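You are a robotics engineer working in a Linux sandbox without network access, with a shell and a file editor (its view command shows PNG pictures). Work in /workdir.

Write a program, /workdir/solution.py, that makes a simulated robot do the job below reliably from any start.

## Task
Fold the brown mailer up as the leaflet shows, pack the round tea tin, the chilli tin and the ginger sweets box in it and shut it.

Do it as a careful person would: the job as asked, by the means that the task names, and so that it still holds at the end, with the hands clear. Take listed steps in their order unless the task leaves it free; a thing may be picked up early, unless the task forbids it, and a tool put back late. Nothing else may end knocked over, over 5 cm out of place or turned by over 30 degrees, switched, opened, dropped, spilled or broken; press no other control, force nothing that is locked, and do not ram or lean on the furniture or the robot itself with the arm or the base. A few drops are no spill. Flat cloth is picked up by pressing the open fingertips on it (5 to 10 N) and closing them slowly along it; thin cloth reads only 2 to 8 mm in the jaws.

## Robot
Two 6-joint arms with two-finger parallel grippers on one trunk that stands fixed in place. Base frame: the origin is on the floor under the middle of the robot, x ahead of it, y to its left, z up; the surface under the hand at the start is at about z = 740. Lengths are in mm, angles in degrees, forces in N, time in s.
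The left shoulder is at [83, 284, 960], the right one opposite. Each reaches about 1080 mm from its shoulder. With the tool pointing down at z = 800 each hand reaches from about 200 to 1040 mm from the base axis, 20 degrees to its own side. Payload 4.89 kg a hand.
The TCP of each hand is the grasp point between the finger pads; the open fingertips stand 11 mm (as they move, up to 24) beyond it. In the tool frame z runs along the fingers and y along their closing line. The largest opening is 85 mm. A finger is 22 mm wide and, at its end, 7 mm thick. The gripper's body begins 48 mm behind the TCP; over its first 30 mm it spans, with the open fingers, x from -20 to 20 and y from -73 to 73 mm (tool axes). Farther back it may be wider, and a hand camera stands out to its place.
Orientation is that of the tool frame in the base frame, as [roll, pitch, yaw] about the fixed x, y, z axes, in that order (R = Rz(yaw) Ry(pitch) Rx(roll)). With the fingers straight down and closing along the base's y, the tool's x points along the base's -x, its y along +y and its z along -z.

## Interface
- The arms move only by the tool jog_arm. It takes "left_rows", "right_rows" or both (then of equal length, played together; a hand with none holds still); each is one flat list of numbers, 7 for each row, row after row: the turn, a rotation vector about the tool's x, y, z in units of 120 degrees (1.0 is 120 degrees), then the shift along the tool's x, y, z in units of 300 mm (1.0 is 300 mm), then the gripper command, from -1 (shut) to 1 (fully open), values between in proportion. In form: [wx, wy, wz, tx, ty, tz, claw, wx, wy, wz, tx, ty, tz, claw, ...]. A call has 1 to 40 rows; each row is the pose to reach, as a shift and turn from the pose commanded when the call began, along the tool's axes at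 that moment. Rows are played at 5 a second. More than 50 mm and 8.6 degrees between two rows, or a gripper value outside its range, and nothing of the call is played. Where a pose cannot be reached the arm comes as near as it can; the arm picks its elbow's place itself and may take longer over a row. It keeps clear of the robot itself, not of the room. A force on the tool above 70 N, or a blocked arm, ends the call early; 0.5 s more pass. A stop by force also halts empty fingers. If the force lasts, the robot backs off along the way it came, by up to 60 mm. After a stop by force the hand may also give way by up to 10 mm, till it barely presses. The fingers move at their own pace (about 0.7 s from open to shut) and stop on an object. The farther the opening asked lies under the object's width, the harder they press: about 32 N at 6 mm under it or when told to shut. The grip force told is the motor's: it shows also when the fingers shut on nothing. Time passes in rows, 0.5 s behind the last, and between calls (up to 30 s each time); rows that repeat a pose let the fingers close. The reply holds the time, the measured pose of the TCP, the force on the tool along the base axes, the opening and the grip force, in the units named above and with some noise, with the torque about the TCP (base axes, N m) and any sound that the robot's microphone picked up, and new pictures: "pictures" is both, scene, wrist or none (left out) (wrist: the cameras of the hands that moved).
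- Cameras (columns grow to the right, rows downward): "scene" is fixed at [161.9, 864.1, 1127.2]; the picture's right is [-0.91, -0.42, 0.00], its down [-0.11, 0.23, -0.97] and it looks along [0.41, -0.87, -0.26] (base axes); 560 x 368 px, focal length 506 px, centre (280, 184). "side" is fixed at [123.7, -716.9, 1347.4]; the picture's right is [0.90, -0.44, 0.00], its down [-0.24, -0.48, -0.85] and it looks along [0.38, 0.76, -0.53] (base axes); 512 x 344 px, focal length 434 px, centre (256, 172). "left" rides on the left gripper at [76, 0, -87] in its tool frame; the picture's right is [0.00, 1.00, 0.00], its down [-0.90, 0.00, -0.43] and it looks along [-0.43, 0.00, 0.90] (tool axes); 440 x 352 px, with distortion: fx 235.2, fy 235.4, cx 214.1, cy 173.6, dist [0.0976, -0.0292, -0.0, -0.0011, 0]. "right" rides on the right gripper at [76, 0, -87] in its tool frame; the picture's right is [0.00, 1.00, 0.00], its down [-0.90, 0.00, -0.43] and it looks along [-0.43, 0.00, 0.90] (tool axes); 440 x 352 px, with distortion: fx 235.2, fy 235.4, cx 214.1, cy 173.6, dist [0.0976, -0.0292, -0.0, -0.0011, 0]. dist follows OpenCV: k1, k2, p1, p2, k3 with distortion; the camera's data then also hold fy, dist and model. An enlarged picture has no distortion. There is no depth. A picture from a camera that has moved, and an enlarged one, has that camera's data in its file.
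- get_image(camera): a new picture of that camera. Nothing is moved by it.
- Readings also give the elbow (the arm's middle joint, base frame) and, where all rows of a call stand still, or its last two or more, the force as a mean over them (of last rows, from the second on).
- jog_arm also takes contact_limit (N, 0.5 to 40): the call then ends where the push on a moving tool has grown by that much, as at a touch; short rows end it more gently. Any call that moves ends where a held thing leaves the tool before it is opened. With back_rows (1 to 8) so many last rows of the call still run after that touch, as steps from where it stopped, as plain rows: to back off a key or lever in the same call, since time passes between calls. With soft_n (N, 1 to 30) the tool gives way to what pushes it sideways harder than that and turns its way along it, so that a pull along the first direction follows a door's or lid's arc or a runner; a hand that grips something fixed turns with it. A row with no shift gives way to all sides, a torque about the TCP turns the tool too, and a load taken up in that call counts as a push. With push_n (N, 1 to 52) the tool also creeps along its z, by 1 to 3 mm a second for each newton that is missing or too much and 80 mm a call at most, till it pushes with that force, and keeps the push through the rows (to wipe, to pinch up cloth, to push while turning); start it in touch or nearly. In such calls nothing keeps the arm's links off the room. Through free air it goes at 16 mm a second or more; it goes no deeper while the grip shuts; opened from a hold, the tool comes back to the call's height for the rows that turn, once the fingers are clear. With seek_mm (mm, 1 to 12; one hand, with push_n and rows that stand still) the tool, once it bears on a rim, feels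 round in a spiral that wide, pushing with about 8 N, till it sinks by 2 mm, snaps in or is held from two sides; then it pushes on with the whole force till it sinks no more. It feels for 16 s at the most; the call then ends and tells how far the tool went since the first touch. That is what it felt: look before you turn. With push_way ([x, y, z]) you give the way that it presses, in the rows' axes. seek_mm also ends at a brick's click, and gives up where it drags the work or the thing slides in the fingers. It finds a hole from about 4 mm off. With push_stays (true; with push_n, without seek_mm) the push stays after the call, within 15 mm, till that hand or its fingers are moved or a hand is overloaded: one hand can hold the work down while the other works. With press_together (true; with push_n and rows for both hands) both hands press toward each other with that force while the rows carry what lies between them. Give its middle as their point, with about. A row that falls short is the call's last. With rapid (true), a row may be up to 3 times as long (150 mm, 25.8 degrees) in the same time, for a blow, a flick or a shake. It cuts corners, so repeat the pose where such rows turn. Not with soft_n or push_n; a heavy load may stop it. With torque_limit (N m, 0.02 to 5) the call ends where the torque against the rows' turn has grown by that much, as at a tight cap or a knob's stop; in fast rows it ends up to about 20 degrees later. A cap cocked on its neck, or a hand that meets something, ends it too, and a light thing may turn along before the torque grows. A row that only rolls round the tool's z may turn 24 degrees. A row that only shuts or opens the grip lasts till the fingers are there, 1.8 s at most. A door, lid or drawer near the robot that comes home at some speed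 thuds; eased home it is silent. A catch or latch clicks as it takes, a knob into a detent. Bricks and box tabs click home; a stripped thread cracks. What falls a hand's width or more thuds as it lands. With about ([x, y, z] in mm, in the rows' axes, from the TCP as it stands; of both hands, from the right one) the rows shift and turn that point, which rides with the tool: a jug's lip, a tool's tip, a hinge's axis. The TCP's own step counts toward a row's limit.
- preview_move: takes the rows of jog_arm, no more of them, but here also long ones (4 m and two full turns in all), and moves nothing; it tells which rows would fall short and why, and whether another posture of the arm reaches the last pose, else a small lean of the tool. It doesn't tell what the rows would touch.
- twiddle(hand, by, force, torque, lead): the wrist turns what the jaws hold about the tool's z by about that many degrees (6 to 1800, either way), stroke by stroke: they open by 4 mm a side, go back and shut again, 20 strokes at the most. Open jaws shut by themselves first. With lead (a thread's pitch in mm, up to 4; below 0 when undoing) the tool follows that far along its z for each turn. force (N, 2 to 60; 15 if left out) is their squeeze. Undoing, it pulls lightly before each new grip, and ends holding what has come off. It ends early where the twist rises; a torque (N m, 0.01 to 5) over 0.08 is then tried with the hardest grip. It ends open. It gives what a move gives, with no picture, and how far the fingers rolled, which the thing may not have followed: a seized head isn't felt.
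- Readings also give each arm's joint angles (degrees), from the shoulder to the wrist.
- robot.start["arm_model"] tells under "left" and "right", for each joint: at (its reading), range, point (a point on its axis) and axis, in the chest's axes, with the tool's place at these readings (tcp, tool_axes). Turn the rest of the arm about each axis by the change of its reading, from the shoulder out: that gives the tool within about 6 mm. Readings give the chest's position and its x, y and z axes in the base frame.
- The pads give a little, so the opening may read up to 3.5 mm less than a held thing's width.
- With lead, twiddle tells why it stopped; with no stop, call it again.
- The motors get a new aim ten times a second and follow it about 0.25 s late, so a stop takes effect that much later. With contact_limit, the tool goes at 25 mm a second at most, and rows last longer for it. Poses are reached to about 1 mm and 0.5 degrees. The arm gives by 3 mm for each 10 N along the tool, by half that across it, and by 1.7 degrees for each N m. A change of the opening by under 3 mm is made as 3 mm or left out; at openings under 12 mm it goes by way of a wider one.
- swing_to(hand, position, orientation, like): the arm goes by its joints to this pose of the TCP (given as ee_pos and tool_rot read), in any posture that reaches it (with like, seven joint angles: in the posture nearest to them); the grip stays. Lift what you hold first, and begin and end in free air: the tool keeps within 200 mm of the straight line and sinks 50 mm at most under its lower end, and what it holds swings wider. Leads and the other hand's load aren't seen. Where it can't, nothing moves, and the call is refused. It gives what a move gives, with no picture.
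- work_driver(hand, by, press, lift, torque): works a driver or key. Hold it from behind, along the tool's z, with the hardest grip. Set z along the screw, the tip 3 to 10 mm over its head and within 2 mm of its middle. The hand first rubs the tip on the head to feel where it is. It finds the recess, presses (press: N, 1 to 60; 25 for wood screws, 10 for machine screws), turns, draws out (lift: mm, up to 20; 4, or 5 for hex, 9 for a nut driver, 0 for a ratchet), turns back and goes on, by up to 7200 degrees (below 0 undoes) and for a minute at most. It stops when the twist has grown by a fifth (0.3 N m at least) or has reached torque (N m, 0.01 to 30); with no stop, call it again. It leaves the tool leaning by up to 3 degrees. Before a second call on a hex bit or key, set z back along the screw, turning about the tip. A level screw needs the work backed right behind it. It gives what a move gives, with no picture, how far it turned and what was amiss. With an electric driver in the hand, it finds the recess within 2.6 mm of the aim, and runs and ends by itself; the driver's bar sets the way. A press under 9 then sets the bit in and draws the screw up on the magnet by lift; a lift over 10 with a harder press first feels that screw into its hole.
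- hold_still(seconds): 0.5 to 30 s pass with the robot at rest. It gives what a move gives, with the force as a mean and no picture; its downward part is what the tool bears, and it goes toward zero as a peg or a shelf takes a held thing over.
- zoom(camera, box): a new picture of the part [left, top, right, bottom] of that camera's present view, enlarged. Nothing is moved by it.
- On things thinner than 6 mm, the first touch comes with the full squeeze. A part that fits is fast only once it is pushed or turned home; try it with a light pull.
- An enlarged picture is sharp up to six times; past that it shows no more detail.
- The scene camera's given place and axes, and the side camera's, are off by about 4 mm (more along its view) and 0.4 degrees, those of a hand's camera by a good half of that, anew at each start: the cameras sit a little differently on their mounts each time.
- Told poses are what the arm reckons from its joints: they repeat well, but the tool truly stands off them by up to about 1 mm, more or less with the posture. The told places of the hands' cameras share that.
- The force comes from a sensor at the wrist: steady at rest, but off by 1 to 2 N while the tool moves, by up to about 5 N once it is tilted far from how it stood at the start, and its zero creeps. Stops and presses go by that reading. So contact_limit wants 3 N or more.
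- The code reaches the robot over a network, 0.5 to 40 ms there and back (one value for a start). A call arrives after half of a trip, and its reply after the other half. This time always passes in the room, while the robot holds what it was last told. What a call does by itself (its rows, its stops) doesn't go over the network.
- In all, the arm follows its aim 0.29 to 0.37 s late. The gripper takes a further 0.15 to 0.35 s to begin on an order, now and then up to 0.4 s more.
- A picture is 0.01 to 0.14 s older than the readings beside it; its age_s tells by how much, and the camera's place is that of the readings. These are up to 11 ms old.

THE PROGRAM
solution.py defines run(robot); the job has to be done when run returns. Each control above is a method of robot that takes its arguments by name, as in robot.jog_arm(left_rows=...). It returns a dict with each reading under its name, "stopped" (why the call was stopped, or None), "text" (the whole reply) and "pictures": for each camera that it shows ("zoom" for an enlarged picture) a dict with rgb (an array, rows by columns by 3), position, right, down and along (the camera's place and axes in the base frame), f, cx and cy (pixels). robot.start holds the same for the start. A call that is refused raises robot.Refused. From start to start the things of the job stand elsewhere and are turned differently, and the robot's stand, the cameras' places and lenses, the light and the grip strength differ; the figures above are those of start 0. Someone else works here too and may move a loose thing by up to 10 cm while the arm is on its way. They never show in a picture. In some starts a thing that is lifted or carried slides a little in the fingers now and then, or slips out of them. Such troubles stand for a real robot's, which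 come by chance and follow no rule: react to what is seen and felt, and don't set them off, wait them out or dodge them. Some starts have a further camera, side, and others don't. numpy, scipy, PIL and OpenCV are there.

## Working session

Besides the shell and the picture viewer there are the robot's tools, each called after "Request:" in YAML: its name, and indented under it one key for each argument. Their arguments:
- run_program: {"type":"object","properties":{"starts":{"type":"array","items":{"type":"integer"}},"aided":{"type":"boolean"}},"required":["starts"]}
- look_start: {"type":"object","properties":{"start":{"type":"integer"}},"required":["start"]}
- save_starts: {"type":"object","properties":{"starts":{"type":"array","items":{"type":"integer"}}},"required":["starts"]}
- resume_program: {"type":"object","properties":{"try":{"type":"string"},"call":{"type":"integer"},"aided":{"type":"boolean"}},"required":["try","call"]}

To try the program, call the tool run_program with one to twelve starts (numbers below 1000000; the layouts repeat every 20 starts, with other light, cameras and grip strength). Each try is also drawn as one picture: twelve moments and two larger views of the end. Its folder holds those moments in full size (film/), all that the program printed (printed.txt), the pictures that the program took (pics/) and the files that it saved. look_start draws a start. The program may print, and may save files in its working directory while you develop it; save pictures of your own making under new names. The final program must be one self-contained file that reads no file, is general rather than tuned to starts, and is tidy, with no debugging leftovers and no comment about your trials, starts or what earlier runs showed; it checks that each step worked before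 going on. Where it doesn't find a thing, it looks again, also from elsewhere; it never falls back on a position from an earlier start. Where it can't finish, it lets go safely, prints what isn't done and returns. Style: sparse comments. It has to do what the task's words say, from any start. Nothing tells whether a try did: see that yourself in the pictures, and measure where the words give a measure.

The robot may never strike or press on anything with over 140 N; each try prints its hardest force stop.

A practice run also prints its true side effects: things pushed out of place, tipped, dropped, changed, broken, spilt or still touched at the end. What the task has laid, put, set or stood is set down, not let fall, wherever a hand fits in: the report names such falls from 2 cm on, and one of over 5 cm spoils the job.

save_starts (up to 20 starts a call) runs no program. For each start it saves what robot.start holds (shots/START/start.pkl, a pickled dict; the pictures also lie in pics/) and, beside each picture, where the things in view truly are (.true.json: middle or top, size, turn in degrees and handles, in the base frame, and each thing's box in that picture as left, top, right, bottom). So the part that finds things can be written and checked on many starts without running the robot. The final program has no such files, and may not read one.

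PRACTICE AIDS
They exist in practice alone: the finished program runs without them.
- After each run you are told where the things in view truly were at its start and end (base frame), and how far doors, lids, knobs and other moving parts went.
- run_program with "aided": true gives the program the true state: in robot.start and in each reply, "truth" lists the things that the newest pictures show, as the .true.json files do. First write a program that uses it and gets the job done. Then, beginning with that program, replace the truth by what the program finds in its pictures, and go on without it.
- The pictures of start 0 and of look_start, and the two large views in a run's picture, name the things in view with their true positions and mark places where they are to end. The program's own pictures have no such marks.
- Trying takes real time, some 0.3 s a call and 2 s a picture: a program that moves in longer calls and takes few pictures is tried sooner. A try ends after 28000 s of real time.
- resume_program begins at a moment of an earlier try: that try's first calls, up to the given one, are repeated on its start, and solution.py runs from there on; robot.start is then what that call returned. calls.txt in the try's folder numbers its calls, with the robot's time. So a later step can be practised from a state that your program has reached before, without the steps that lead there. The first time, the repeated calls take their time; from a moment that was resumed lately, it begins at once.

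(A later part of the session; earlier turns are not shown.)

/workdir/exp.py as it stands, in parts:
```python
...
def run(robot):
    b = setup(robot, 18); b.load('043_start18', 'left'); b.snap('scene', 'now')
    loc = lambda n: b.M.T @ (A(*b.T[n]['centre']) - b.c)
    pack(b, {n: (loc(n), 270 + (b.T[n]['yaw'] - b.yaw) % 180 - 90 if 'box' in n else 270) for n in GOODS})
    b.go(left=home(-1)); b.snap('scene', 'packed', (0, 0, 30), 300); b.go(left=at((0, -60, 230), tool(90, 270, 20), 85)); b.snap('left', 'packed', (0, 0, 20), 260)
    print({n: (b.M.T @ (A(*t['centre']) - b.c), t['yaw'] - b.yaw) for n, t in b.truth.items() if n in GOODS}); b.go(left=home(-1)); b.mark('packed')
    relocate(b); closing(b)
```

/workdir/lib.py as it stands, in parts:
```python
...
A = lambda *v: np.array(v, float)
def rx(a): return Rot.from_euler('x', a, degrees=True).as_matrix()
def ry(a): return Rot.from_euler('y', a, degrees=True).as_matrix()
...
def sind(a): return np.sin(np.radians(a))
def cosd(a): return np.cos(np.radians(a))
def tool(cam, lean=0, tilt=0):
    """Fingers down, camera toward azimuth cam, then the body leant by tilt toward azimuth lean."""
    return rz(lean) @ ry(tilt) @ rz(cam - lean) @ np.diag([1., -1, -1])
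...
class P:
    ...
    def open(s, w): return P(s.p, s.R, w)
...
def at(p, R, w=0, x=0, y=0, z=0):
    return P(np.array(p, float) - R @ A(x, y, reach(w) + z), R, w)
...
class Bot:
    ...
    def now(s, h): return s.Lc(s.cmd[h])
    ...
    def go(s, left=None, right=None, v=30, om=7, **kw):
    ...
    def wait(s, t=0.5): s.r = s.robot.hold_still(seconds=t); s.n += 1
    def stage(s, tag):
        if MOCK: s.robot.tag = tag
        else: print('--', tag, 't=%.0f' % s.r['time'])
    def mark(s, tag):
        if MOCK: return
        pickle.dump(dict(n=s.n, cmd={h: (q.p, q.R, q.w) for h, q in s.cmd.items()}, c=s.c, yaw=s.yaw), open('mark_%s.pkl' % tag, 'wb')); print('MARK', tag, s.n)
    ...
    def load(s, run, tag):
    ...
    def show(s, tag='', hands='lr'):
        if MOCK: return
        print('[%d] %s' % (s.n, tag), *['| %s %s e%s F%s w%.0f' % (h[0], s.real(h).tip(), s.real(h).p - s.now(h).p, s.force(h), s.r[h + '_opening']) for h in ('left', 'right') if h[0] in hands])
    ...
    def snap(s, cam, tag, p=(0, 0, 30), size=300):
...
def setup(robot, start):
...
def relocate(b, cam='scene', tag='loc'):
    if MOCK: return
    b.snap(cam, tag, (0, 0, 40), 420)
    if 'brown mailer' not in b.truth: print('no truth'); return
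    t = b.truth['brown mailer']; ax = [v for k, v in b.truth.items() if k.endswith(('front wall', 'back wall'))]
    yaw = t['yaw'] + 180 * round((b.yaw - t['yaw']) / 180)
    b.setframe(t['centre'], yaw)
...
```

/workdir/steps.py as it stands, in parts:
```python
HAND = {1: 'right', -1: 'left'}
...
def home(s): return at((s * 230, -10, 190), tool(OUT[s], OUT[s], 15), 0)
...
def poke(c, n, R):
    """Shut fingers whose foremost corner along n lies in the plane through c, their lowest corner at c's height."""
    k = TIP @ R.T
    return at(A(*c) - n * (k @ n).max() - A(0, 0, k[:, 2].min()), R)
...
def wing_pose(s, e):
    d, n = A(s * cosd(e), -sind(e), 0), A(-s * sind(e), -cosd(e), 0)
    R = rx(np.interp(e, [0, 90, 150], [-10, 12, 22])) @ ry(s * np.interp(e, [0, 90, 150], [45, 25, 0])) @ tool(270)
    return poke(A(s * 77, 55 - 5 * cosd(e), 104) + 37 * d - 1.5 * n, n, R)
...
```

```bash
cd /workdir && cat steps.py && cat exp.py
```

```text
HAND = {1: 'right', -1: 'left'}
OUT = {1: 0, -1: 180}
def up(q, z): return q + A(0, 0, z)
def home(s): return at((s * 230, -10, 190), tool(OUT[s], OUT[s], 15), 0)
def wall_grip(a, f, w=0, pre=0, yh=56):
    d = a + f
    return at((35, yh - (108 - pre) * cosd(a) - 34 * cosd(d), 1.5 + (108 - pre) * sind(a) + 34 * sind(d)), tool(0, 90, d - 90), w)
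def back_wall(b, top=136, hold=0):
    b.stage('pin')
    H = lambda z: at((15, 95, z), tool(225, 135, 44), 0, y=6.5)
    F = lambda y, z, w=50: at((35, y, z), tool(0, 270, 6), w, y=w / 2)
    b.go(left=[H(90), H(14)], right=[F(-120, 120), F(-120, 12)])
    b.go(left=H(-8), right=F(-120, 3), v=5)
    z0 = 3 - feel(b, 'right', F(-120, 3), A(0, 0, -1))
    y0 = -118 + feel(b, 'right', F(-118, z0), A(0, 1, 0), least=3.5) + 166.7
    def arc(a, out=0):
        r = 166.7 - np.interp(a, [0, 8, 25, 50, 80], [2, 3, 4, 6, 13]) + out
        return F(y0 - r * cosd(a), z0 + r * sind(a))
    b.stage('lift')
    b.go(right=[arc(a) for a in np.arange(0, 76, 3)], v=15); b.show('up')
    b.go(right=[arc(a, np.interp(a, [25, 35, 70], [25, 8, 0])) for a in np.arange(69, 20, -6)])
    b.snap('scene', 'rest', (0, 0, 80), 400)
    b.stage('regrasp')
    b.go(right=[F(y0 - 166.7 * cosd(a), 166.7 * sind(a) - np.interp(a, [26, 45], [10, 24]), np.interp(a, [45, 70], [50, 25])) for a in np.arange(26, 73, 4)])
    b.go(right=[wall_grip(70, 20, 20)] + [wall_grip(70, 20)] * 4); b.show('grasp')
    b.go(right=[wall_grip(76, 16, pre=1.5), wall_grip(82, 12, pre=3), wall_grip(88, 9, pre=4.5), wall_grip(92, 8, pre=4.5)]); b.show('92')
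    b.stage('unpin')
    b.go(left=[H(20), H(40) + A(-40, 30, 0), H(150) + A(-160, 30, 0), up(home(-1), 30)]); b.show('unpinned')
    b.stage('over')
    K = lambda a: wall_grip(a, np.interp(a, [92, 130], [8, -8]), pre=np.interp(a, [92, 140], [4.5, 3]))
    b.go(right=[K(a) for a in np.arange(96, top, 5)] + [K(top)] * 3); b.show('a %d' % top, 'r')
    b.snap('scene', 'over', (0, 0, 80), 400)
    if hold: b.wait(hold); b.show('held', 'r')
    b.go(right=[wall_grip(a, np.interp(a, [110, 130], [3, -8]), pre=np.interp(a, [90, 110, 140], [-4, 0, 3])) for a in np.arange(top - 6, 74, -6)]); b.show('back', 'r')
    b.stage('lay')
    b.go(right=[wall_grip(a, np.interp(a, [0, 70], [90, 5]), pre=np.interp(a, [0, 20, 55, 70], [0, 1, 1, -2])) for a in np.arange(70, -1, -5)]); b.show('flat', 'r')
    b.go(right=[wall_grip(0, 90, yh=54)] * 2); b.show('flat', 'r')
    b.snap('scene', 'flat', (0, 0, 80), 400)
def press(b, s, p, lean=30, w=0, z=-5):
    H = lambda z: at((p[0], p[1], z), tool(OUT[s], OUT[s], lean), w, x=11)
    b.go(**{HAND[s]: [H(110), H(14)]}); b.go(**{HAND[s]: H(z)}, v=5)
def unpress(b, s):
    q = b.now(HAND[s]); w = q.w + 8 if q.w else 0; b.go(**{HAND[s]: [up(q, 20).open(w), up(q, 115).open(w)]})
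TIP = np.array([(i * x, j * y, z) for x, y, z in ((11, 6.5, 0), (7, 13, -6.5)) for i in (1, -1) for j in (1, -1)])
def poke(c, n, R):
    """Shut fingers whose foremost corner along n lies in the plane through c, their lowest corner at c's height."""
    k = TIP @ R.T
    return at(A(*c) - n * (k @ n).max() - A(0, 0, k[:, 2].min()), R)
def ear_pose(s, t, e):
    r = np.interp(e, [30, 60], [38, 33])
    d, n = A(s * cosd(e), -t * sind(e), 0), A(-s * sind(e), -t * cosd(e), 0)
    R = rx(np.interp(e, [10, 100], [0, 19])) @ ry(s * np.interp(e, [50, 150], [45, 14])) if t > 0 else rx(np.interp(e, [0, 40, 90, 140], [12, 10, 0, -5])) @ ry(s * np.interp(e, [0, 30, 80], [8, 14, 22]))
    return poke(A(s * 85, t * 55, 7 + 4 * max(0, sind(e))) + r * d - 1.5 * n, n, R @ tool(270))
def ears(b, s, top=155, hold=15):
    h = HAND[s]
    for t in (1, -1):
        b.stage('ear%+d%+d' % (s, t))
        q = ear_pose(s, t, -20) + A(0, t * 22, 0); away = [q + A(s * 60, -90, 90), q + A(s * 60, 0, 60)] if t > 0 else [up(q, 75)]
        b.go(**{h: away + [q]})
        b.go(**{h: [ear_pose(s, t, e) for e in np.arange(-15, top, 10)] + [ear_pose(s, t, top)] * 2}); b.show('ear'); b.wait(hold)
        q = ear_pose(s, t, 70)
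        b.go(**{h: [ear_pose(s, t, e) for e in np.arange(top - 12, 70, -12)] + [q, q + A(s * 50, 0, 75)]})
        b.snap('scene', 'earrel', (s * 60, 0, 30), 300)
def u2(a): return A(cosd(a), sind(a))
def chain(al, be, r):
    return A(88, 1.5) + 59.3 * u2(al) + 6.7 * u2(al + np.clip(be - al - 20, 20, 88)) + r * u2(be) + 1.5 * u2(be - 90)
def lift_side(b, s, top=78, load=4.5):
    h = HAND[s]; b.stage('side%+d' % s)
    F = lambda x, z: at((s * x, 0, z), tool(270, OUT[s], 5), 40, y=-s * 20)
    b.go(**{h: [F(221, 90), F(221, 10)]})
    z0 = 3 - feel(b, h, F(221, 3), A(0, 0, -1)); f0 = b.f0
    b.go(**{h: F(221, z0 + .5)})
    x0 = 217 - feel(b, h, F(217, z0), A(-s, 0, 0), least=3.5) - 63.7
    def arc(a, pre):
        return F(*(A(x0, z0) + 6.7 * u2(max(a / 2, a - 16)) + (57 - pre) * u2(a)))
    pre, last = 2., 0
    for a in (8, 22, 40, 58, top):
        b.go(**{h: [arc(x, pre) for x in np.linspace(last, a, 5)] + [arc(a, pre)] * 2}, v=10); last = a
        f = b.force(h) - f0; push = A(s * f[0], f[2]) @ u2(a)
        if not MOCK: print('  a', a, 'pre %.1f push %.1f perp %.1f' % (pre, push, A(s * f[0], f[2]) @ u2(a - 90))); pre += np.clip((load - push) / 3.5, -1, 1)
    b.snap('scene', 'lift', (s * 140, 0, 30), 200)
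    b.go(**{h: [arc(a, -np.interp(a, [30, 45, top], [20, 6, -pre])) for a in np.arange(top - 8, 25, -8)]})
    b.snap('scene', 'srest', (s * 100, 0, 50), 350)
def roll_pose(s, al, be, r, lean=42, w=None):
    """The inner finger on the inner wall; without w, the outer finger on the upright outer wall."""
    c = chain(al, be, r); n = u2(be + 90); p = c
    for _ in range(4):
        if w is None or al == 90:
            o = A(89, min(50, p[1])); d = p - o; lean, ww = np.degrees(np.arctan2(d[1], -d[0])), np.hypot(*d)
        else: ww = np.clip((p[1] - 16) / sind(lean), 0, w)
        y, z = u2(180 - lean), u2(90 - lean)
        k = np.array([0 * y, 6.5 * y, 13 * y + 6.5 * z])
        p = c - k[np.argmax(k @ n)] if be > 180 - lean - 1e-9 else c - n * (k @ n).max() - 3 * y
    return at((s * p[0], -4, p[1]), tool(270, OUT[s], lean), ww, y=s * ww / 2)
def roll(b, s):
    h = HAND[s]; b.stage('roll%+d' % s); S = lambda t: (b.show(t, h[0]), b.snap('scene', t.replace(' ', ''), (s * 70, 0, 50), 300))
    R1 = lambda a: roll_pose(s, a, a + np.interp(a, [0, 40, 88], [54, 54, 58]), np.interp(a, [0, 40, 88], [18, 18, 16]), w=36)
    q = R1(0) + A(s * 62, 0, 0)
    b.go(**{h: [up(b.now(h), 10) + A(s * 30, 0, 0), up(q, 30), q, q + A(-s * 30, 0, 0), q + A(-s * 50, 0, 0)] + [R1(a) for a in np.arange(0, 89, 4)] + [R2(s, 150)]})
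    b.go(**{h: [R2(s, x) for x in np.arange(154, 219, 4)]}, om=4); S('be 218')
    tuck(b, s)
def R2(s, be): return roll_pose(s, 90, be, np.interp(be, [150, 190, 218, 246], [16, 21, 30, 50]))
def tuck(b, s):
    h = HAND[s]; S = lambda t: (b.show(t, h[0]), b.snap('scene', t.replace(' ', ''), (s * 70, 0, 50), 300))
    b.go(**{h: [R2(s, x) for x in np.arange(222, 247, 4)] + [R2(s, 246)] * 2}, om=4); S('be 246')
    G = lambda w, z=15, x=84.6: at((s * x, -4, z), tool(270), w)
    b.go(**{h: [G(18, 14.5, 80), G(10, 15, 83)] + [G(0, 15.5)] * 4}); S('pinch')
    b.go(**{h: [G(0, 15.5, 87)] * 2 + [G(13, x=88)] * 4}); S('loose')
    b.go(**{h: [G(13, 9, 88)] * 2}, v=2); S('down')
    b.go(**{h: [G(30, 11)] * 4 + [G(30, 75)]}); S('let')
def seat(b, s):
    h = HAND[s]; b.stage('seat%+d' % s)
    S = lambda z: at((s * 84.6, -4, z), tool(270), 0)
    b.go(**{h: [S(75)] * 4 + [S(67)]})
    for z in (59, 53):
        b.go(**{h: [S(z)] * 3}, v=4); b.show('z %d' % z, h[0]); b.snap('scene', 'seat', (s * 70, 0, 50), 300)
def carry(b, c, yaw):
    b.stage('carry'); q = b.now('right'); b.setframe(c, yaw)
    b.go(right=[up(q, 1), q, q], v=15, om=4)
def wall_push(t, a, r, tilt):
    """Shut fingers against the outside of the back (t = 1) or front (t = -1) wall, folded by a."""
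    R = tool(0, 90 * t, tilt); n = A(0, -t * sind(a), cosd(a)); k = TIP @ R.T
    return at(A(-30, t * (54 + r * cosd(a)), 1.5 + r * sind(a)) - n * (1.5 + (k @ n).max()), R)
def overfold(b, top=150, hold=30):
    b.stage('backpush')
    press(b, -1, (-172, 0), 25, 72, z=-10)
    b.go(right=[wall_grip(0, 90, 30, yh=54)] * 3 + [wall_grip(0, 90, 30, yh=54) + A(0, -15, 70)])
    b.snap('scene', 'letgo', (0, 0, 80), 400)
    B = lambda a, r=50: wall_push(1, a, r, np.interp(a, [95, 140], [38, 8]))
    b.go(right=[at((0, -20, 260), tool(0)), at((-30, 200, 250), tool(0)), wall_push(1, 48, 205, 10), wall_push(1, 62, 200, 20), wall_push(1, 76, 200, 30), B(90, 200), B(92, 125), B(95)])
    b.snap('scene', 'behind', (0, 0, 80), 400)
    b.go(right=[B(a) for a in np.arange(100, top, 8)] + [B(top)] * 2); b.show('top')
    b.wait(hold); b.show('held'); b.snap('scene', 'bover', (0, 0, 60), 400)
    b.go(right=[B(a) for a in np.arange(top - 8, 90, -8)] + [B(85) + A(0, 15, 0), B(85, 150) + A(0, 25, 0), at((-30, 120, 260), tool(0))])
    b.stage('frontpush')
    F = lambda a, r=50: wall_push(-1, a, r, 5)
    b.go(right=[at((-30, -40, 260), tool(0)), at((-30, -125, 100), tool(0)), at((-30, -125, 18), tool(0))] + [F(a) + A(0, -6, -10) for a in (45, 55)] + [F(a) for a in np.arange(70, top + 1, 8)] + [F(top + 2)] * 2); b.show('top')
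    b.wait(hold); b.show('held'); b.snap('scene', 'fover', (0, 0, 60), 400)
    b.go(right=[F(a) for a in np.arange(top - 8, 68, -8)] + [up(F(70), 50)])
    unpress(b, -1)
    b.snap('scene', 'walls', (0, 0, 60), 400)
def grip_front(b):
    G = lambda w, z=0, y=0: wall_grip(0, 90, w, yh=54) + A(0, y, z)
    b.go(right=[G(56, 65, -10)] * 2 + [G(56, 4, -10), G(44, 3, -6), G(30, 2, -3), G(16, 1)] + [G(0)] * 5); b.show('grip', 'r')
def drop_front(b):
    G = lambda w, z=0: wall_grip(0, 90, w, yh=54) + A(0, 0, z)
    b.go(right=[G(30)] * 4 + [G(30, 65), home(1)])
def feel(b, h, q, way, step=2., tries=8, least=3.):
    """Step from q along way until something resists; returns how far off it lay and leaves the hand there."""
    b.go(**{h: [q] * 3}, v=8); f0, p0 = b.force(h), b.real(h).p; b.f0 = f0
    if MOCK: return 3.
    for i in range(1, tries + 1):
        b.go(**{h: [q + way * step * i] * 3}); f = (f0 - b.force(h)) @ way
        if f > least:
            d = (b.real(h).p - p0) @ way - f / 25; print('   feel: cmd %.1f f %.1f -> %.1f' % (step * i, f, d))
            return d
def square(b, s):
    h = HAND[s]; b.stage('square')
    B = lambda y: poke((s * 70, y, 30), A(0, -1, 0), rx(-22) @ ry(s * 45) @ tool(270))
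    F = lambda y: poke((s * 65, -y, 40), A(0, 1, 0), ry(s * 8) @ tool(270))
    q = B(82)
    b.go(**{h: [q + A(s * 110, -60, 80), q + A(s * 110, 0, 50), q + A(s * 40, 0, 8), q] + [B(y) for y in (72, 64, 59, 56, 54.5, 54.5, 54.5, 60, 72)]}); b.show('back')
    p = F(105)
    b.go(**{h: [q, q + A(s * 40, 0, 8), q + A(s * 110, 0, 50), p + A(s * 70, 0, 60), p + A(0, 0, 40), p] + [F(y) for y in (80, 70, 62, 57, 54.5, 54.5, 54.5, 60, 75)] + [up(F(80), 50)]}); b.show('front')
    b.snap('scene', 'sq', (s * 60, 0, 30), 300)
GOODS = {'round tea tin': (49, 22), 'ginger sweets box': (42, 20), 'chilli tin': (43, 24)}
def fetch(b, name, p, cam, spot):
    w, h = GOODS[name]; b.stage('fetch ' + name)
    G = at((p[0], p[1], h - 13), tool(cam, cam, 15), w); D = at((*spot, h - 10), tool(270, 270, 15), w)
    V = at((-190, -5, h + 70), D.R, w)
    b.go(left=[V.open(w + 20), up(G, 80).open(w + 20), up(G, 20).open(w + 20), G.open(w + 20)] + [G.open(w - 10)] * 5); b.show('grasp', 'l')
    b.go(left=[q.open(w - 10) for q in (up(G, 80), V, up(D, 80), up(D, 8))]); b.show('over', 'l')
    b.go(left=up(D, -5).open(w - 10), contact_limit=4); b.show('down', 'l')
    D = b.now('left')
    b.go(left=[D.open(w + 5)] * 4 + [up(D, 30).open(w + 5)])
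def nudge(b, x0, x1, y):
    N = lambda x, z=11: at((x, y, z), tool(270, 270, 15))
    b.go(left=[N(x0, 42)] * 4 + [N(x0)]); b.go(left=[N(x1), N(x1), N(x1 + np.sign(x0 - x1) * 4), N(x1 + np.sign(x0 - x1) * 4, 100)], v=8); b.show('nudged', 'l')
def pack(b, where):
    fetch(b, 'round tea tin', *where['round tea tin'], (-17, 23)); nudge(b, 25, -8, 23)
    fetch(b, 'ginger sweets box', *where['ginger sweets box'], (20, 1)); nudge(b, -17, 15, 0)
    fetch(b, 'chilli tin', *where['chilli tin'], (-12, -13)); b.go(left=up(b.now('left'), 70))
def hold_wall(b, s, z=55):
    H = lambda z: at((s * 85.5, -12, z), tool(270, OUT[s], 30), y=-s * 6.5)
    b.go(**{HAND[s]: [H(130) + A(s * 20, 0, 0), H(68)]}); b.go(**{HAND[s]: H(z)}, v=5)
def wing_pose(s, e):
    d, n = A(s * cosd(e), -sind(e), 0), A(-s * sind(e), -cosd(e), 0)
    R = rx(np.interp(e, [0, 90, 150], [-10, 12, 22])) @ ry(s * np.interp(e, [0, 90, 150], [45, 25, 0])) @ tool(270)
    return poke(A(s * 77, 55 - 5 * cosd(e), 104) + 37 * d - 1.5 * n, n, R)
def wing(b, s, top=150, hold=5):
    h = HAND[s]; b.stage('wing%+d' % s); q = wing_pose(s, -20) + A(0, 10, 0)
    b.go(**{h: [q + A(s * 60, -80, 50), q + A(s * 60, 0, 20), q] + [wing_pose(s, e) for e in np.arange(-15, top, 10)] + [wing_pose(s, top)] * 2}); b.show('wing', h[0])
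    b.wait(hold); b.snap('scene', 'wing', (s * 50, 20, 110), 300); q = wing_pose(s, 65)
    b.go(**{h: [wing_pose(s, e) for e in np.arange(top - 12, 65, -12)] + [q, q + A(s * 60, -30, 40)]})
    b.snap('scene', 'wingrel', (0, 20, 110), 350)
def along(a): return A(0, -sind(a), cosd(a))
def lid_edge(th): return A(0, 55, 60.5) + 104.3 * along(th)
def flap(b, top=85):
    b.stage('flap')
    G = lambda f, w=0, r=24: at(lid_edge(-10 * f / top) + A(-10, 0, 0) + r * along(f - 10 * f / top), rx(f - 10 * f / top) @ tool(180, 180, 15), w)
    b.go(left=[G(0, 40, 85) + A(-60, -70, 0), G(0, 40, 85), G(0, 40)] + [G(0)] * 5); b.show('grasp', 'l')
    b.go(left=[G(f) for f in np.arange(6, top, 6)] + [G(top)] * 2); b.show('folded', 'l'); b.snap('scene', 'flap', (0, 20, 130), 350)
    b.go(left=[G(f) for f in np.arange(top - 6, 49, -6)] + [G(48, 30)] * 4 + [G(48, 30, 75)]); b.snap('scene', 'flaprel', (0, 20, 130), 350)
def cage(th, f, lean, r=30):
    """The front finger on the flap, the rear one on the lid."""
    p = lid_edge(th) + r * along(th + f) + 1.5 * along(th + f - 90); m = along(th - 90); c = along(lean - 90)
    w = np.clip(((lid_edge(th) - p) @ m + 1.5) / (c @ m), 40, 80)
    return at(p + c * w / 2, rx(lean) @ tool(180), w)
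CAGE = lambda th: cage(th, np.interp(th, [0, 22, 42, 54, 70], [46, 70, 100, 115, 113]), np.interp(th, [25, 54, 70], [0, 6, 14]))
def shut(b):
    b.stage('shut'); S = lambda t: (b.show(t, 'l'), b.snap('scene', t.replace(' ', ''), (0, 0, 90), 320))
    b.go(left=[up(CAGE(0), 40) + A(0, -40, 0), up(CAGE(0), 40), CAGE(0)]); lo = 0
    for hi in (24, 40, 54, 62, 70):
        b.go(left=[CAGE(t) for t in np.arange(lo + 2, hi + 1, 2)] + [CAGE(hi)] * 2, v=10); S('th %d' % hi); lo = hi
    T = lambda th, u, w: at(A(0, 55, 60.5) + u * along(th) + 1.5 * along(th - 90), rx(np.interp(th, [70, 80], [14, 0])) @ tool(180), w, y=w / 2)
    b.mark('in')
    b.go(left=[T(70, 50, 80)] * 3 + [T(t, 50 + (t - 70), 80) for t in np.arange(72, 91, 2)] + [T(90, 70, 80)] * 2, v=10); S('th 90')
    b.go(left=[up(T(90, 70, 80), -4)] * 3, v=3); S('press'); b.wait(20)
    b.go(left=[up(T(90, 70, 80), 10), up(T(90, 70, 80), 110)], v=15); S('off')
def walls_up(b):
    overfold(b); b.mark('walls')
    grip_front(b); carry(b, (475, -140), -90); drop_front(b); b.mark('carried')
    relocate(b)
def sides(b):
    b.stage('hold'); press(b, 1, (50, -9), 22, z=-8); b.go(left=home(-1)); ears(b, -1); b.go(left=home(-1)); b.mark('lears')
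    b.stage('hold'); press(b, -1, (-50, -9), 22, z=-8); unpress(b, 1); b.go(right=home(1)); ears(b, 1); b.mark('rears')
    square(b, 1); b.mark('sq'); lift_side(b, 1); roll(b, 1); seat(b, 1); b.mark('right')
    unpress(b, -1); b.go(left=home(-1)); lift_side(b, -1); roll(b, -1); seat(b, -1); unpress(b, -1); unpress(b, 1); b.go(left=home(-1), right=home(1)); b.mark('left')
    relocate(b)
def closing(b):
    hold_wall(b, -1); wing(b, 1); b.go(right=home(1)); hold_wall(b, 1); unpress(b, -1); b.go(left=home(-1)); b.mark('rwing')
    wing(b, -1); b.mark('lwing'); flap(b); unpress(b, 1); b.go(right=home(1)); b.mark('flap'); shut(b); b.go(left=home(-1)); b.mark('shut')
def whole(b):
    pack(b, {'round tea tin': ((-290, 0), 270), 'chilli tin': ((-350, 90), 270), 'ginger sweets box': ((-250, 140), 290)}); b.go(left=home(-1)); closing(b)
def run(robot):
    b = setup(robot, 18); b.load('043_start18', 'left'); b.snap('scene', 'now')
    loc = lambda n: b.M.T @ (A(*b.T[n]['centre']) - b.c)
    pack(b, {n: (loc(n), 270 + (b.T[n]['yaw'] - b.yaw) % 180 - 90 if 'box' in n else 270) for n in GOODS})
    b.go(left=home(-1)); b.snap('scene', 'packed', (0, 0, 30), 300); b.go(left=at((0, -60, 230), tool(90, 270, 20), 85)); b.snap('left', 'packed', (0, 0, 20), 260)
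    print({n: (b.M.T @ (A(*t['centre']) - b.c), t['yaw'] - b.yaw) for n, t in b.truth.items() if n in GOODS}); b.go(left=home(-1)); b.mark('packed')
    relocate(b); closing(b)
```

```bash
cd /workdir && ls runs | tail -5 && ls runs/045_start18 runs/045_start18/s && cat runs/045_start18/log.txt | cut -c1-220 | head -80 && sed -n 185,205p runs/045_start18/calls.txt | cut -c1-200; cat M L
```

```text
041_start18
042_start18
043_start18
044_start18
045_start18
runs/045_start18:
calls.txt
cmds.pkl
exp.py
film
film.png
lib.py
log.txt
mark_flap.pkl
mark_in.pkl
mark_lwing.pkl
mark_packed.pkl
mark_rwing.pkl
mark_shut.pkl
pics
printed.txt
s
solution.py
steps.py

runs/045_start18/s:
171_now_scene.png
190_packed_scene.png
192_packed_left.png
194_loc_scene.png
199_wing_scene.png
201_wingrel_scene.png
209_wing_scene.png
211_wingrel_scene.png
214_flap_scene.png
216_flaprel_scene.png
221_th24_scene.png
223_th40_scene.png
225_th54_scene.png
227_th62_scene.png
229_th70_scene.png
231_th90_scene.png
233_press_scene.png
236_off_scene.png
   <171 now> box [1.0 1.0 1.0 0.0 0.0], Lback ear 90, Lfront ear 90, Linner 91, Louter 90, Ltop 88, Rfront ear 90, Rinner 86, Router 90, Rtop 93
-- fetch round tea tin t=420
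[172] grasp | l [-294.9 -9.6 8.4] e[0.1 0.5 -0.5] F[-0.4 -0.1 0.9] w49
[173] over | l [-16.8 22.0 20.0] e[0.2 -1.0 0.1] F[-0.8 0.1 0.7] w49
[174] down | l [-16.8 22.4 12.0] e[0.0 0.0 0.0] F[-1.2 0.1 0.9] w49
[177] nudged | l [-4.2 22.7 99.8] e[-0.3 -0.4 -0.2] F[-0.2 -0.3 0.6] w0
-- fetch ginger sweets box t=441
[178] grasp | l [-247.4 142.1 6.8] e[0.7 1.1 -0.2] F[-0.4 0.0 0.6] w42
[179] over | l [19.4 1.3 17.7] e[-0.7 0.3 -0.3] F[-0.7 0.0 0.7] w42
[180] down | l [19.7 1.2 9.9] e[0.0 0.0 0.0] F[-1.1 0.1 1.1] w42
[183] nudged | l [10.7 -0.8 100.0] e[-0.3 -0.8 -0.0] F[-0.8 0.4 0.2] w0
-- fetch chilli tin t=462
[184] grasp | l [-350.1 92.5 11.1] e[-0.2 -1.5 0.1] F[-0.9 0.5 1.0] w43
[185] over | l [-11.7 -13.3 21.6] e[0.2 -0.3 -0.4] F[-1.1 0.4 -0.1] w43
[186] down | l [-11.8 -13.1 14.3] e[0.0 0.0 0.0] F[-0.5 0.4 0.9] w43
   <190 packed> 
   <192 packed> front 89
{'round tea tin': (array([-44.0, 23.0, 14.0]), 220.0), 'chilli tin': (array([-12.0, -12.0, 15.0]), 218.0), 'ginger sweets box': (array([49.0, -1.0, 13.0]), 89.0)}
MARK packed 193
   <194 loc> 
-- wing+1 t=493
[197] wing | r [51.5 29.0 108.5] e[-0.2 0.0 0.4] F[0.9 -1.4 -1.0] w0
   <199 wing> box [-92.0 -15.0 1.0 -18.0 0.0], back 91, Linner 89, Ltop 90, lid 3
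   <201 wingrel> 
MARK rwing 206
-- wing-1 t=523
[207] wing | l [-51.9 28.1 108.1] e[-0.2 -0.9 0.0] F[-1.4 0.6 0.6] w0
   <209 wing> box [-87.0 15.0 1.0 -37.0 0.0], lid -0
   <211 wingrel> 
MARK lwing 211
-- flap t=541
[212] grasp | l [-9.9 55.0 188.5] e[0.2 0.0 -0.3] F[-0.9 -0.2 -0.6] w0
[213] folded | l [-10.2 46.6 175.2] e[-0.0 -3.2 6.2] F[-3.2 -3.0 14.9] w0
   <214 flap> box [-114.0 6.0 10.0 -36.0 9.0], lid 35, Rlid wing 3, tuck flap -116
   <216 flaprel> box [-116.0 6.0 1.0 -36.0 0.0], lid 14, Rlid wing 1, tuck flap -60
MARK flap 218
-- shut t=558
[220] th 24 | l [0.0 2.4 153.4] e[0.1 -0.2 -0.1] F[-0.2 0.3 0.0] w39
   <221 th24> 
[222] th 40 | l [0.1 -14.1 120.5] e[0.1 -0.4 0.1] F[-0.5 0.7 0.3] w39
   <223 th40> box [-118.0 2.0 1.0 -39.0 0.0], lid 16
[224] th 54 | l [0.5 -15.6 96.6] e[0.6 -0.8 1.6] F[-0.5 -0.4 5.9] w45
   <225 th54> box [-121.0 -1.0 2.0 -42.0 1.0], Rlid wing 4
[226] th 62 | l [0.8 -19.0 88.2] e[0.8 -1.6 4.1] F[-0.4 -3.3 9.3] w50
   <227 th62> box [-122.0 -29.0 6.0 -24.0 5.0], lid 31, Rlid wing 25
[228] th 70 | l [2.9 -19.0 81.7] e[3.0 -1.4 9.0] F[4.0 -2.4 19.2] w54
   <229 th70> box [-122.0 -28.0 5.0 -19.0 3.0], lid 34, Rinner 84, Rlid wing 27, Rtop 96
MARK in 229
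[230] th 90 | l [0.5 -55.1 62.1] e[0.6 -0.1 0.0] F[0.1 -0.0 0.1] w80
   <231 th90> box [-137.0 -27.0 2.0 -33.0 0.0], lid 16, Rlid wing 11
[232] press | l [0.7 -55.3 58.1] e[0.8 -0.3 0.0] F[0.2 0.1 1.0] w80
   <233 press> 
[235] off | l [0.1 -54.8 171.7] e[0.2 0.2 -0.4] F[0.1 -0.4 -0.4] w80
   <236 off> Rtop 94
MARK shut 237
185 472.7 s jog_arm
186 474.0 s jog_arm
187 476.0 s jog_arm
188 477.2 s jog_arm
189 480.4 s jog_arm
190 480.5 s zoom
191 484.0 s jog_arm
192 484.1 s zoom
193 487.6 s jog_arm
194 487.6 s zoom
195 491.6 s jog_arm
196 492.9 s jog_arm
197 501.5 s jog_arm
198 507.0 s hold_still
199 507.0 s zoom
200 510.0 s jog_arm
201 510.0 s zoom
202 513.5 s jog_arm
203 517.4 s jog_arm
204 518.6 s jog_arm
205 520.2 s jog_arm
#!/bin/bash
# M cols scale [patterns]
d=$(ls -d /workdir/runs/* | tail -1); c=$1; s=$2; shift; shift
if [ $# = 0 ]; then f=$(ls $d/s/*); else f=""; for p in "$@"; do f="$f $(ls $d/s/*$p*)"; done; fi
python3 /workdir/mont.py /workdir/v/m.png $c $s $f
#!/bin/bash
d=$(ls -d /workdir/runs/* | tail -1); echo $d; cat $d/log.txt
```

```bash
cd /workdir && ./M 2 1.0 194_ 199_ 201_ 209_ && cat runs/045_start18/printed.txt | head; ls runs/045_start18/film
```

```text
00_416s.png
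01_441s.png
02_441s.png
03_468s.png
04_501s.png
05_501s.png
06_532s.png
07_532s.png
08_561s.png
09_600s.png
10_600s.png
11_605s.png
```

View /workdir/v/m.png

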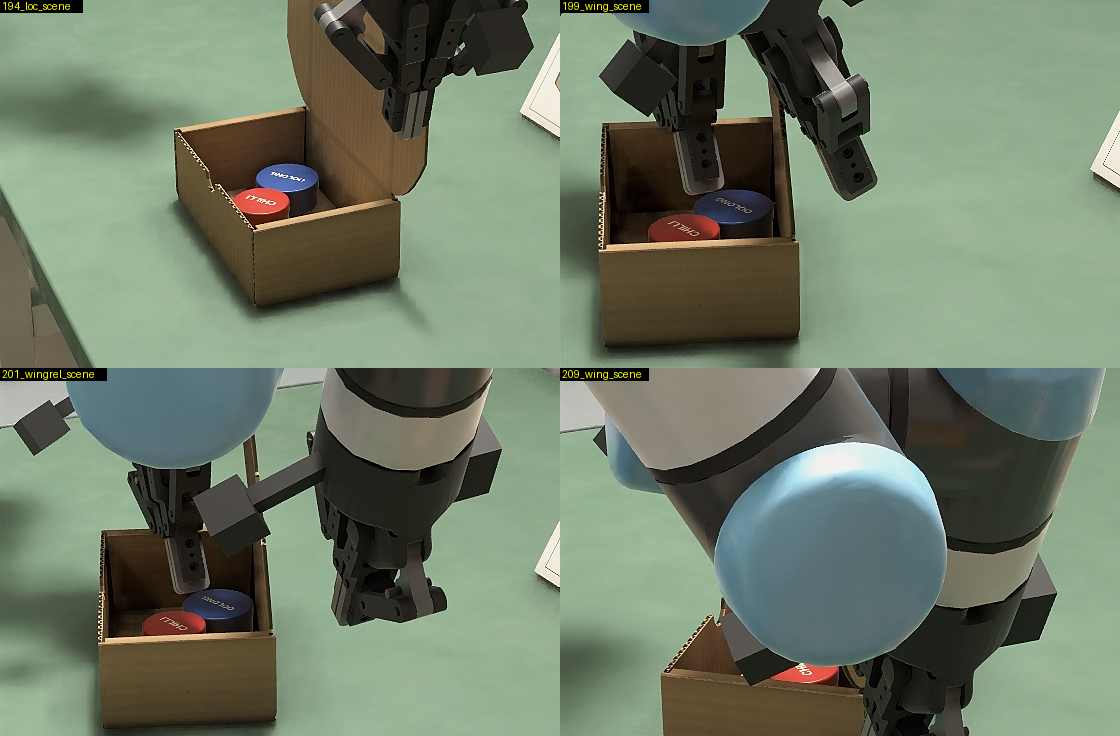

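```bash
cd /workdir && python3 - <<'E'
import re
s=open('exp.py').read()
s=s[:s.index('def run(robot):')]+'''def run(robot):
    b = setup(robot, 18); b.load('045_start18', 'packed'); relocate(b)
    S = lambda t: (b.show(t), b.snap('scene', t, (0, 0, 80), 320))
    H = lambda z: at((-85.5, -12, z), tool(270, 180, 30), y=6.5)
    b.go(left=[H(130) + A(-20, 0, 0), H(68)]); S('h68')
    b.go(left=H(55), v=5); b.wait(); S('h55')
    s = 1; q = wing_pose(s, -20) + A(0, 10, 0)
    b.go(right=[q + A(s * 60, -80, 50), q + A(s * 60, 0, 20), q]); S('q')
    for lo, hi in ((-15, 30), (30, 60), (60, 90)):
        b.go(right=[wing_pose(s, e) for e in np.arange(lo, hi + 1, 5)]); S('e%d' % hi)
'''
open('exp.py','w').write(s)
E
```

```text
(no output)
```

Request:
resume_program:
  try: "045_start18"
  call: 193
  aided: true

```text
start 18: the program ran to its end; ended at 507 s after 14 calls; force stops 0; side effects: parcel right dust is still touched; parcel left roll is still touched; parcel flap is still touched; picture: runs/046_start18/film.png
truly, at the start (base frame, mm): brown mailer middle [460.0, -147.0, 741.0], turned -88.0 degrees; round tea tin middle [468.0, 153.0, 751.0], turned 128.0 degrees; brown mailer inside top [464.0, -147.0, 743.0], turned -88.0 degrees; chilli tin middle [572.0, 208.0, 752.0], turned 128.0 degrees; ginger sweets box middle [619.0, 106.0, 750.0], turned -68.0 degrees; brown mailer right back ear middle [546.0, -253.0, 741.0], turned to 0.0 degrees (shut 90.0, open 0.0); brown mailer right lid wing middle [629.0, -240.0, 741.0], turned to 0.0 degrees (shut 90.0, open 0.0); brown mailer right outer wall middle [464.0, -265.0, 741.0], turned to -0.0 degrees (shut 90.0, open 0.0); brown mailer right wall top middle [465.0, -298.0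, 741.0], turned to 0.0 degrees (shut 90.0, open 0.0); brown mailer right inner wall middle [467.0, -330.0, 741.0], turned to 0.0 degrees (shut 90.0, open 0.0); brown mailer back wall middle [543.0, -144.0, 741.0], turned to -0.0 degrees (shut 90.0, open 0.0); brown mailer lid middle [625.0, -141.0, 741.0], turned to -0.0 degrees (shut 90.0, open 0.0); brown mailer right front ear middle [382.0, -259.0, 741.0], turned to -0.0 degrees (shut 90.0, open 0.0); brown mailer tuck flap middle [703.0, -138.0, 741.0], turned to -0.0 degrees (shut 90.0, open 0.0); brown mailer front wall middle [377.0, -150.0, 741.0], turned to 0.0 degrees (shut 90.0, open 0.0); mailer leaflet middle [864.0, -226.0, 873.0], turned -85.0 degrees
truly, at the end (base frame, mm): brown mailer middle [460.0, -143.0, 743.0], turned -103.0 degrees; round tea tin middle [490.0, -104.0, 755.0], turned 118.0 degrees; brown mailer inside top [463.0, -144.0, 744.0], turned -103.0 degrees; chilli tin middle [450.0, -128.0, 756.0], turned 116.0 degrees; ginger sweets box middle [448.0, -189.0, 755.0], turned -13.0 degrees; brown mailer right lid wing middle [479.0, -247.0, 855.0], turned to 1.8 degrees (shut 90.0, open 0.0); brown mailer left wall top middle [478.0, -60.0, 801.0], turned to 88.9 degrees (shut 90.0, open 0.0); brown mailer left outer wall middle [479.0, -57.0, 771.0], turned to 90.4 degrees (shut 90.0, open 0.0); brown mailer left inner wall middle [477.0, -63.0, 772.0], turned to 90.8 degrees (shut 90.0, open 0.0); brown mailer left front ear middle [448.0, -53.0, 770.0], turned to 89.9 degrees (shut 90.0, open 0.0); brown mailer left lid wing middle [523.0, -55.0, 852.0], turned to 0.1 degrees (shut 90.0, open 0.0); brown mailer left back ear middle [507.0, -66.0, 769.0], turned to 89.9 degrees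 (shut 90.0, open 0.0); brown mailer right wall top middle [441.0, -225.0, 803.0], turned to 92.9 degrees (shut 90.0, open 0.0); brown mailer lid middle [501.0, -151.0, 853.0], turned to 10.1 degrees (shut 90.0, open 0.0); brown mailer tuck flap middle [486.0, -146.0, 930.0], turned to 0.1 degrees (shut 90.0, open 0.0); brown mailer front wall middle [407.0, -131.0, 772.0], turned to 89.4 degrees (shut 90.0, open 0.0)
truly, parts that move: brown mailer right back ear turns from 90 (shut) to 0 (open) degrees: 0 at the start, 0 to 0 on the way, 0 at the end; brown mailer right lid wing turns from 90 (shut) to 0 (open) degrees: 0 at the start, 0 to 13.6 on the way, 1.8 at the end; brown mailer right outer wall turns from 90 (shut) to 0 (open) degrees: -0 at the start, -0 to 89.5 on the way, 89.5 at the end; brown mailer right wall top turns from 90 (shut) to 0 (open) degrees: 0 at the start, 0 to 92.9 on the way, 92.9 at the end; brown mailer right inner wall turns from 90 (shut) to 0 (open) degrees: 0 at the start, 0 to 86.4 on the way, 86.4 at the end; brown mailer back wall turns from 90 (shut) to 0 (open) degrees: -0 at the start, -0 to 89.4 on the way, 89.4 at the end; brown mailer lid turns from 90 (shut) to 0 (open) degrees: -0 at the start, -1 to 10.1 on the way, 10.1 at the end; brown mailer right front ear turns from 90 (shut) to 0 (open) degrees: -0 at the start, -0 to 89.5 on the way, 89.5 at the end
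```

```bash
cd /workdir && ./L && ./M 3 0.8
```

```text
/workdir/runs/046_start18
   <194 loc> box [1.0 1.0 1.0 0.0 0.0], Lback ear 90, Lfront ear 90, Linner 91, Louter 90, Ltop 88, Rfront ear 90, Rinner 86, Router 90, Rtop 93
[195] h68 | l [-79.6 -12.2 71.5] e[0.4 -0.3 0.3] F[-1.1 0.5 -1.1] w0 | r [228.8 -10.7 190.2] e[-0.1 -0.1 0.1] F[-0.3 -0.5 1.0] w0
   <196 h68> back 89, front 89
[198] h55 | l [-79.0 -12.2 63.2] e[0.8 -0.3 4.9] F[-1.0 -1.8 10.2] w0 | r [228.8 -10.8 190.2] e[-0.1 -0.2 0.1] F[-0.4 -0.7 1.3] w0
   <199 h55> 
[200] q | l [-79.0 -12.1 63.2] e[0.8 -0.2 4.9] F[-0.9 -1.7 10.6] w0 | r [106.3 86.0 110.9] e[-0.7 0.0 0.5] F[0.8 0.6 3.2] w0
   <201 q> 
[202] e30 | l [-79.1 -12.1 63.2] e[0.7 -0.2 4.9] F[-1.5 -0.8 9.9] w0 | r [116.3 43.7 109.1] e[0.6 -0.2 0.5] F[3.3 3.2 2.2] w0
   <203 e30> box [-0.0 -2.0 2.0 -2.0 0.0], lid 7, Rlid wing 14
[204] e60 | l [-79.3 -12.6 63.1] e[0.5 -0.6 4.8] F[-1.3 -0.5 10.8] w0 | r [106.0 26.7 108.6] e[-0.0 0.2 0.3] F[2.7 2.1 2.4] w0
   <205 e60> box [1.0 -12.0 1.0 -8.0 0.0], lid 9, Rlid wing 8
[206] e90 | l [-79.5 -12.4 63.0] e[0.3 -0.4 4.7] F[-2.5 -0.7 10.7] w0 | r [88.5 18.2 111.5] e[1.2 0.2 2.4] F[5.8 -0.6 4.6] w0
   <207 e90> box [-0.0 -19.0 3.0 -13.0 1.0], Rlid wing 2
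```

View /workdir/v/m.png

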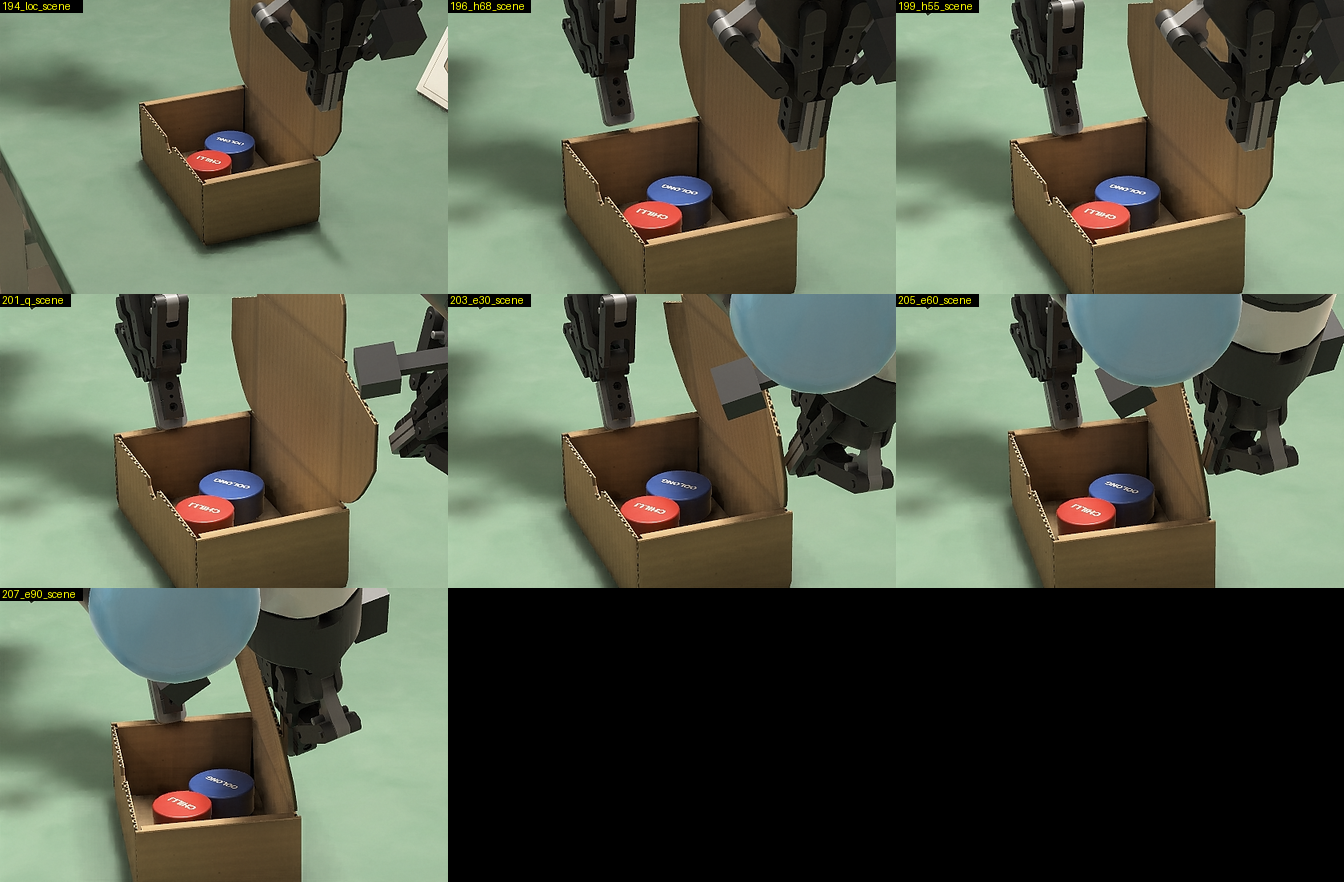

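```bash
cd /workdir && python3 - <<'E'
s=open('steps.py').read()
a=s.index('def hold_wall'); e=s.index('def along')
s=s[:a]+'''def clamp(b, s, y=-22, lean=15):
    G = lambda w, z=0: at((s * 84.6, y, 40), rx(lean) @ tool(270), w, z=z)
    b.go(**{HAND[s]: [G(34, 90) + A(s * 30, 0, 0), G(34, 45), G(34)] + [G(20), G(12)] + [G(0)] * 4}); b.show('clamp', HAND[s][0])
def unclamp(b, s):
    q = b.now(HAND[s]); b.go(**{HAND[s]: [q.open(30)] * 4 + [q.open(30) + q.R @ A(0, 0, -50), q.open(30) + q.R @ A(0, 0, -80) + A(s * 40, 0, 0), home(s)]})
def wing_pose(s, e):
    d, n = A(s * cosd(e), -sind(e), 0), A(-s * sind(e), -cosd(e), 0)
    R = rx(np.interp(e, [0, 90, 160], [-12, 8, 25])) @ ry(s * np.interp(e, [0, 90], [45, 30])) @ tool(270)
    return poke(A(s * 77, 54.5, 73) + 35 * d - 1.5 * n, n, R)
def wing(b, s, top=165, hold=10):
    h = HAND[s]; b.stage('wing%+d' % s); q = wing_pose(s, -20) + A(0, 10, 0)
    b.go(**{h: [q + A(s * 60, -80, 50), q + A(s * 60, 0, 20), q]}); lo = -15
    for hi in (35, 85, 125, top):
        b.go(**{h: [wing_pose(s, e) for e in np.arange(lo, hi, 10)] + [wing_pose(s, hi)] * 2}); b.show('wing %d' % hi); lo = hi
        b.snap('scene', 'wing', (s * 50, 20, 90), 300)
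    b.wait(hold); q = wing_pose(s, 70)
    b.go(**{h: [wing_pose(s, e) for e in np.arange(top - 12, 70, -12)] + [q, q + A(s * 60, -30, 40), home(s)]})
    b.snap('scene', 'wingrel', (0, 20, 110), 350)
'''+s[e:]
open('steps.py','w').write(s)
s=open('exp.py').read()
s=s[:s.index('def run(robot):')]+'''def run(robot):
    b = setup(robot, 18); b.load('045_start18', 'packed'); relocate(b)
    clamp(b, -1); wing(b, 1); clamp(b, 1); unclamp(b, -1); b.mark('rwing'); wing(b, -1); b.mark('lwing')
'''
open('exp.py','w').write(s)
E
cat mock.py | head -70
```

```text
import sys
MOCK=True
exec(open('lib.py').read()); exec(open('steps.py').read()); exec(open('exp.py').read())
from model import *
TRAY=dict(front=89,back=89,Rfe=90,Rbe=90,Lfe=90,Lbe=90,Rout=90,Rtop=90,Rin=90,Lout=90,Ltop=90,Lin=90)
def states(t):
    if t.startswith('fetch'): return TRAY,()
    if t=='wing+1': return TRAY,('Rwing',)
    if t=='wing-1': return dict(TRAY,Rwing=82),('Lwing',)
    if t=='flap': return dict(TRAY,Rwing=82,Lwing=82),('flap',)
for arg in sys.argv[1:]:
    x,y,yaw,gap=map(float,arg.split(',')); m=Mock(18,leaf=x+gap); b=Bot(m); b.setframe((x,y),yaw); m.bot=b; m.P=P; m.states=states
    b.stage('home'); b.go(left=home(-1),right=home(1)); m.worst={}
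    whole(b); print(arg,'t=%.0f'%m.t); m.report()
```

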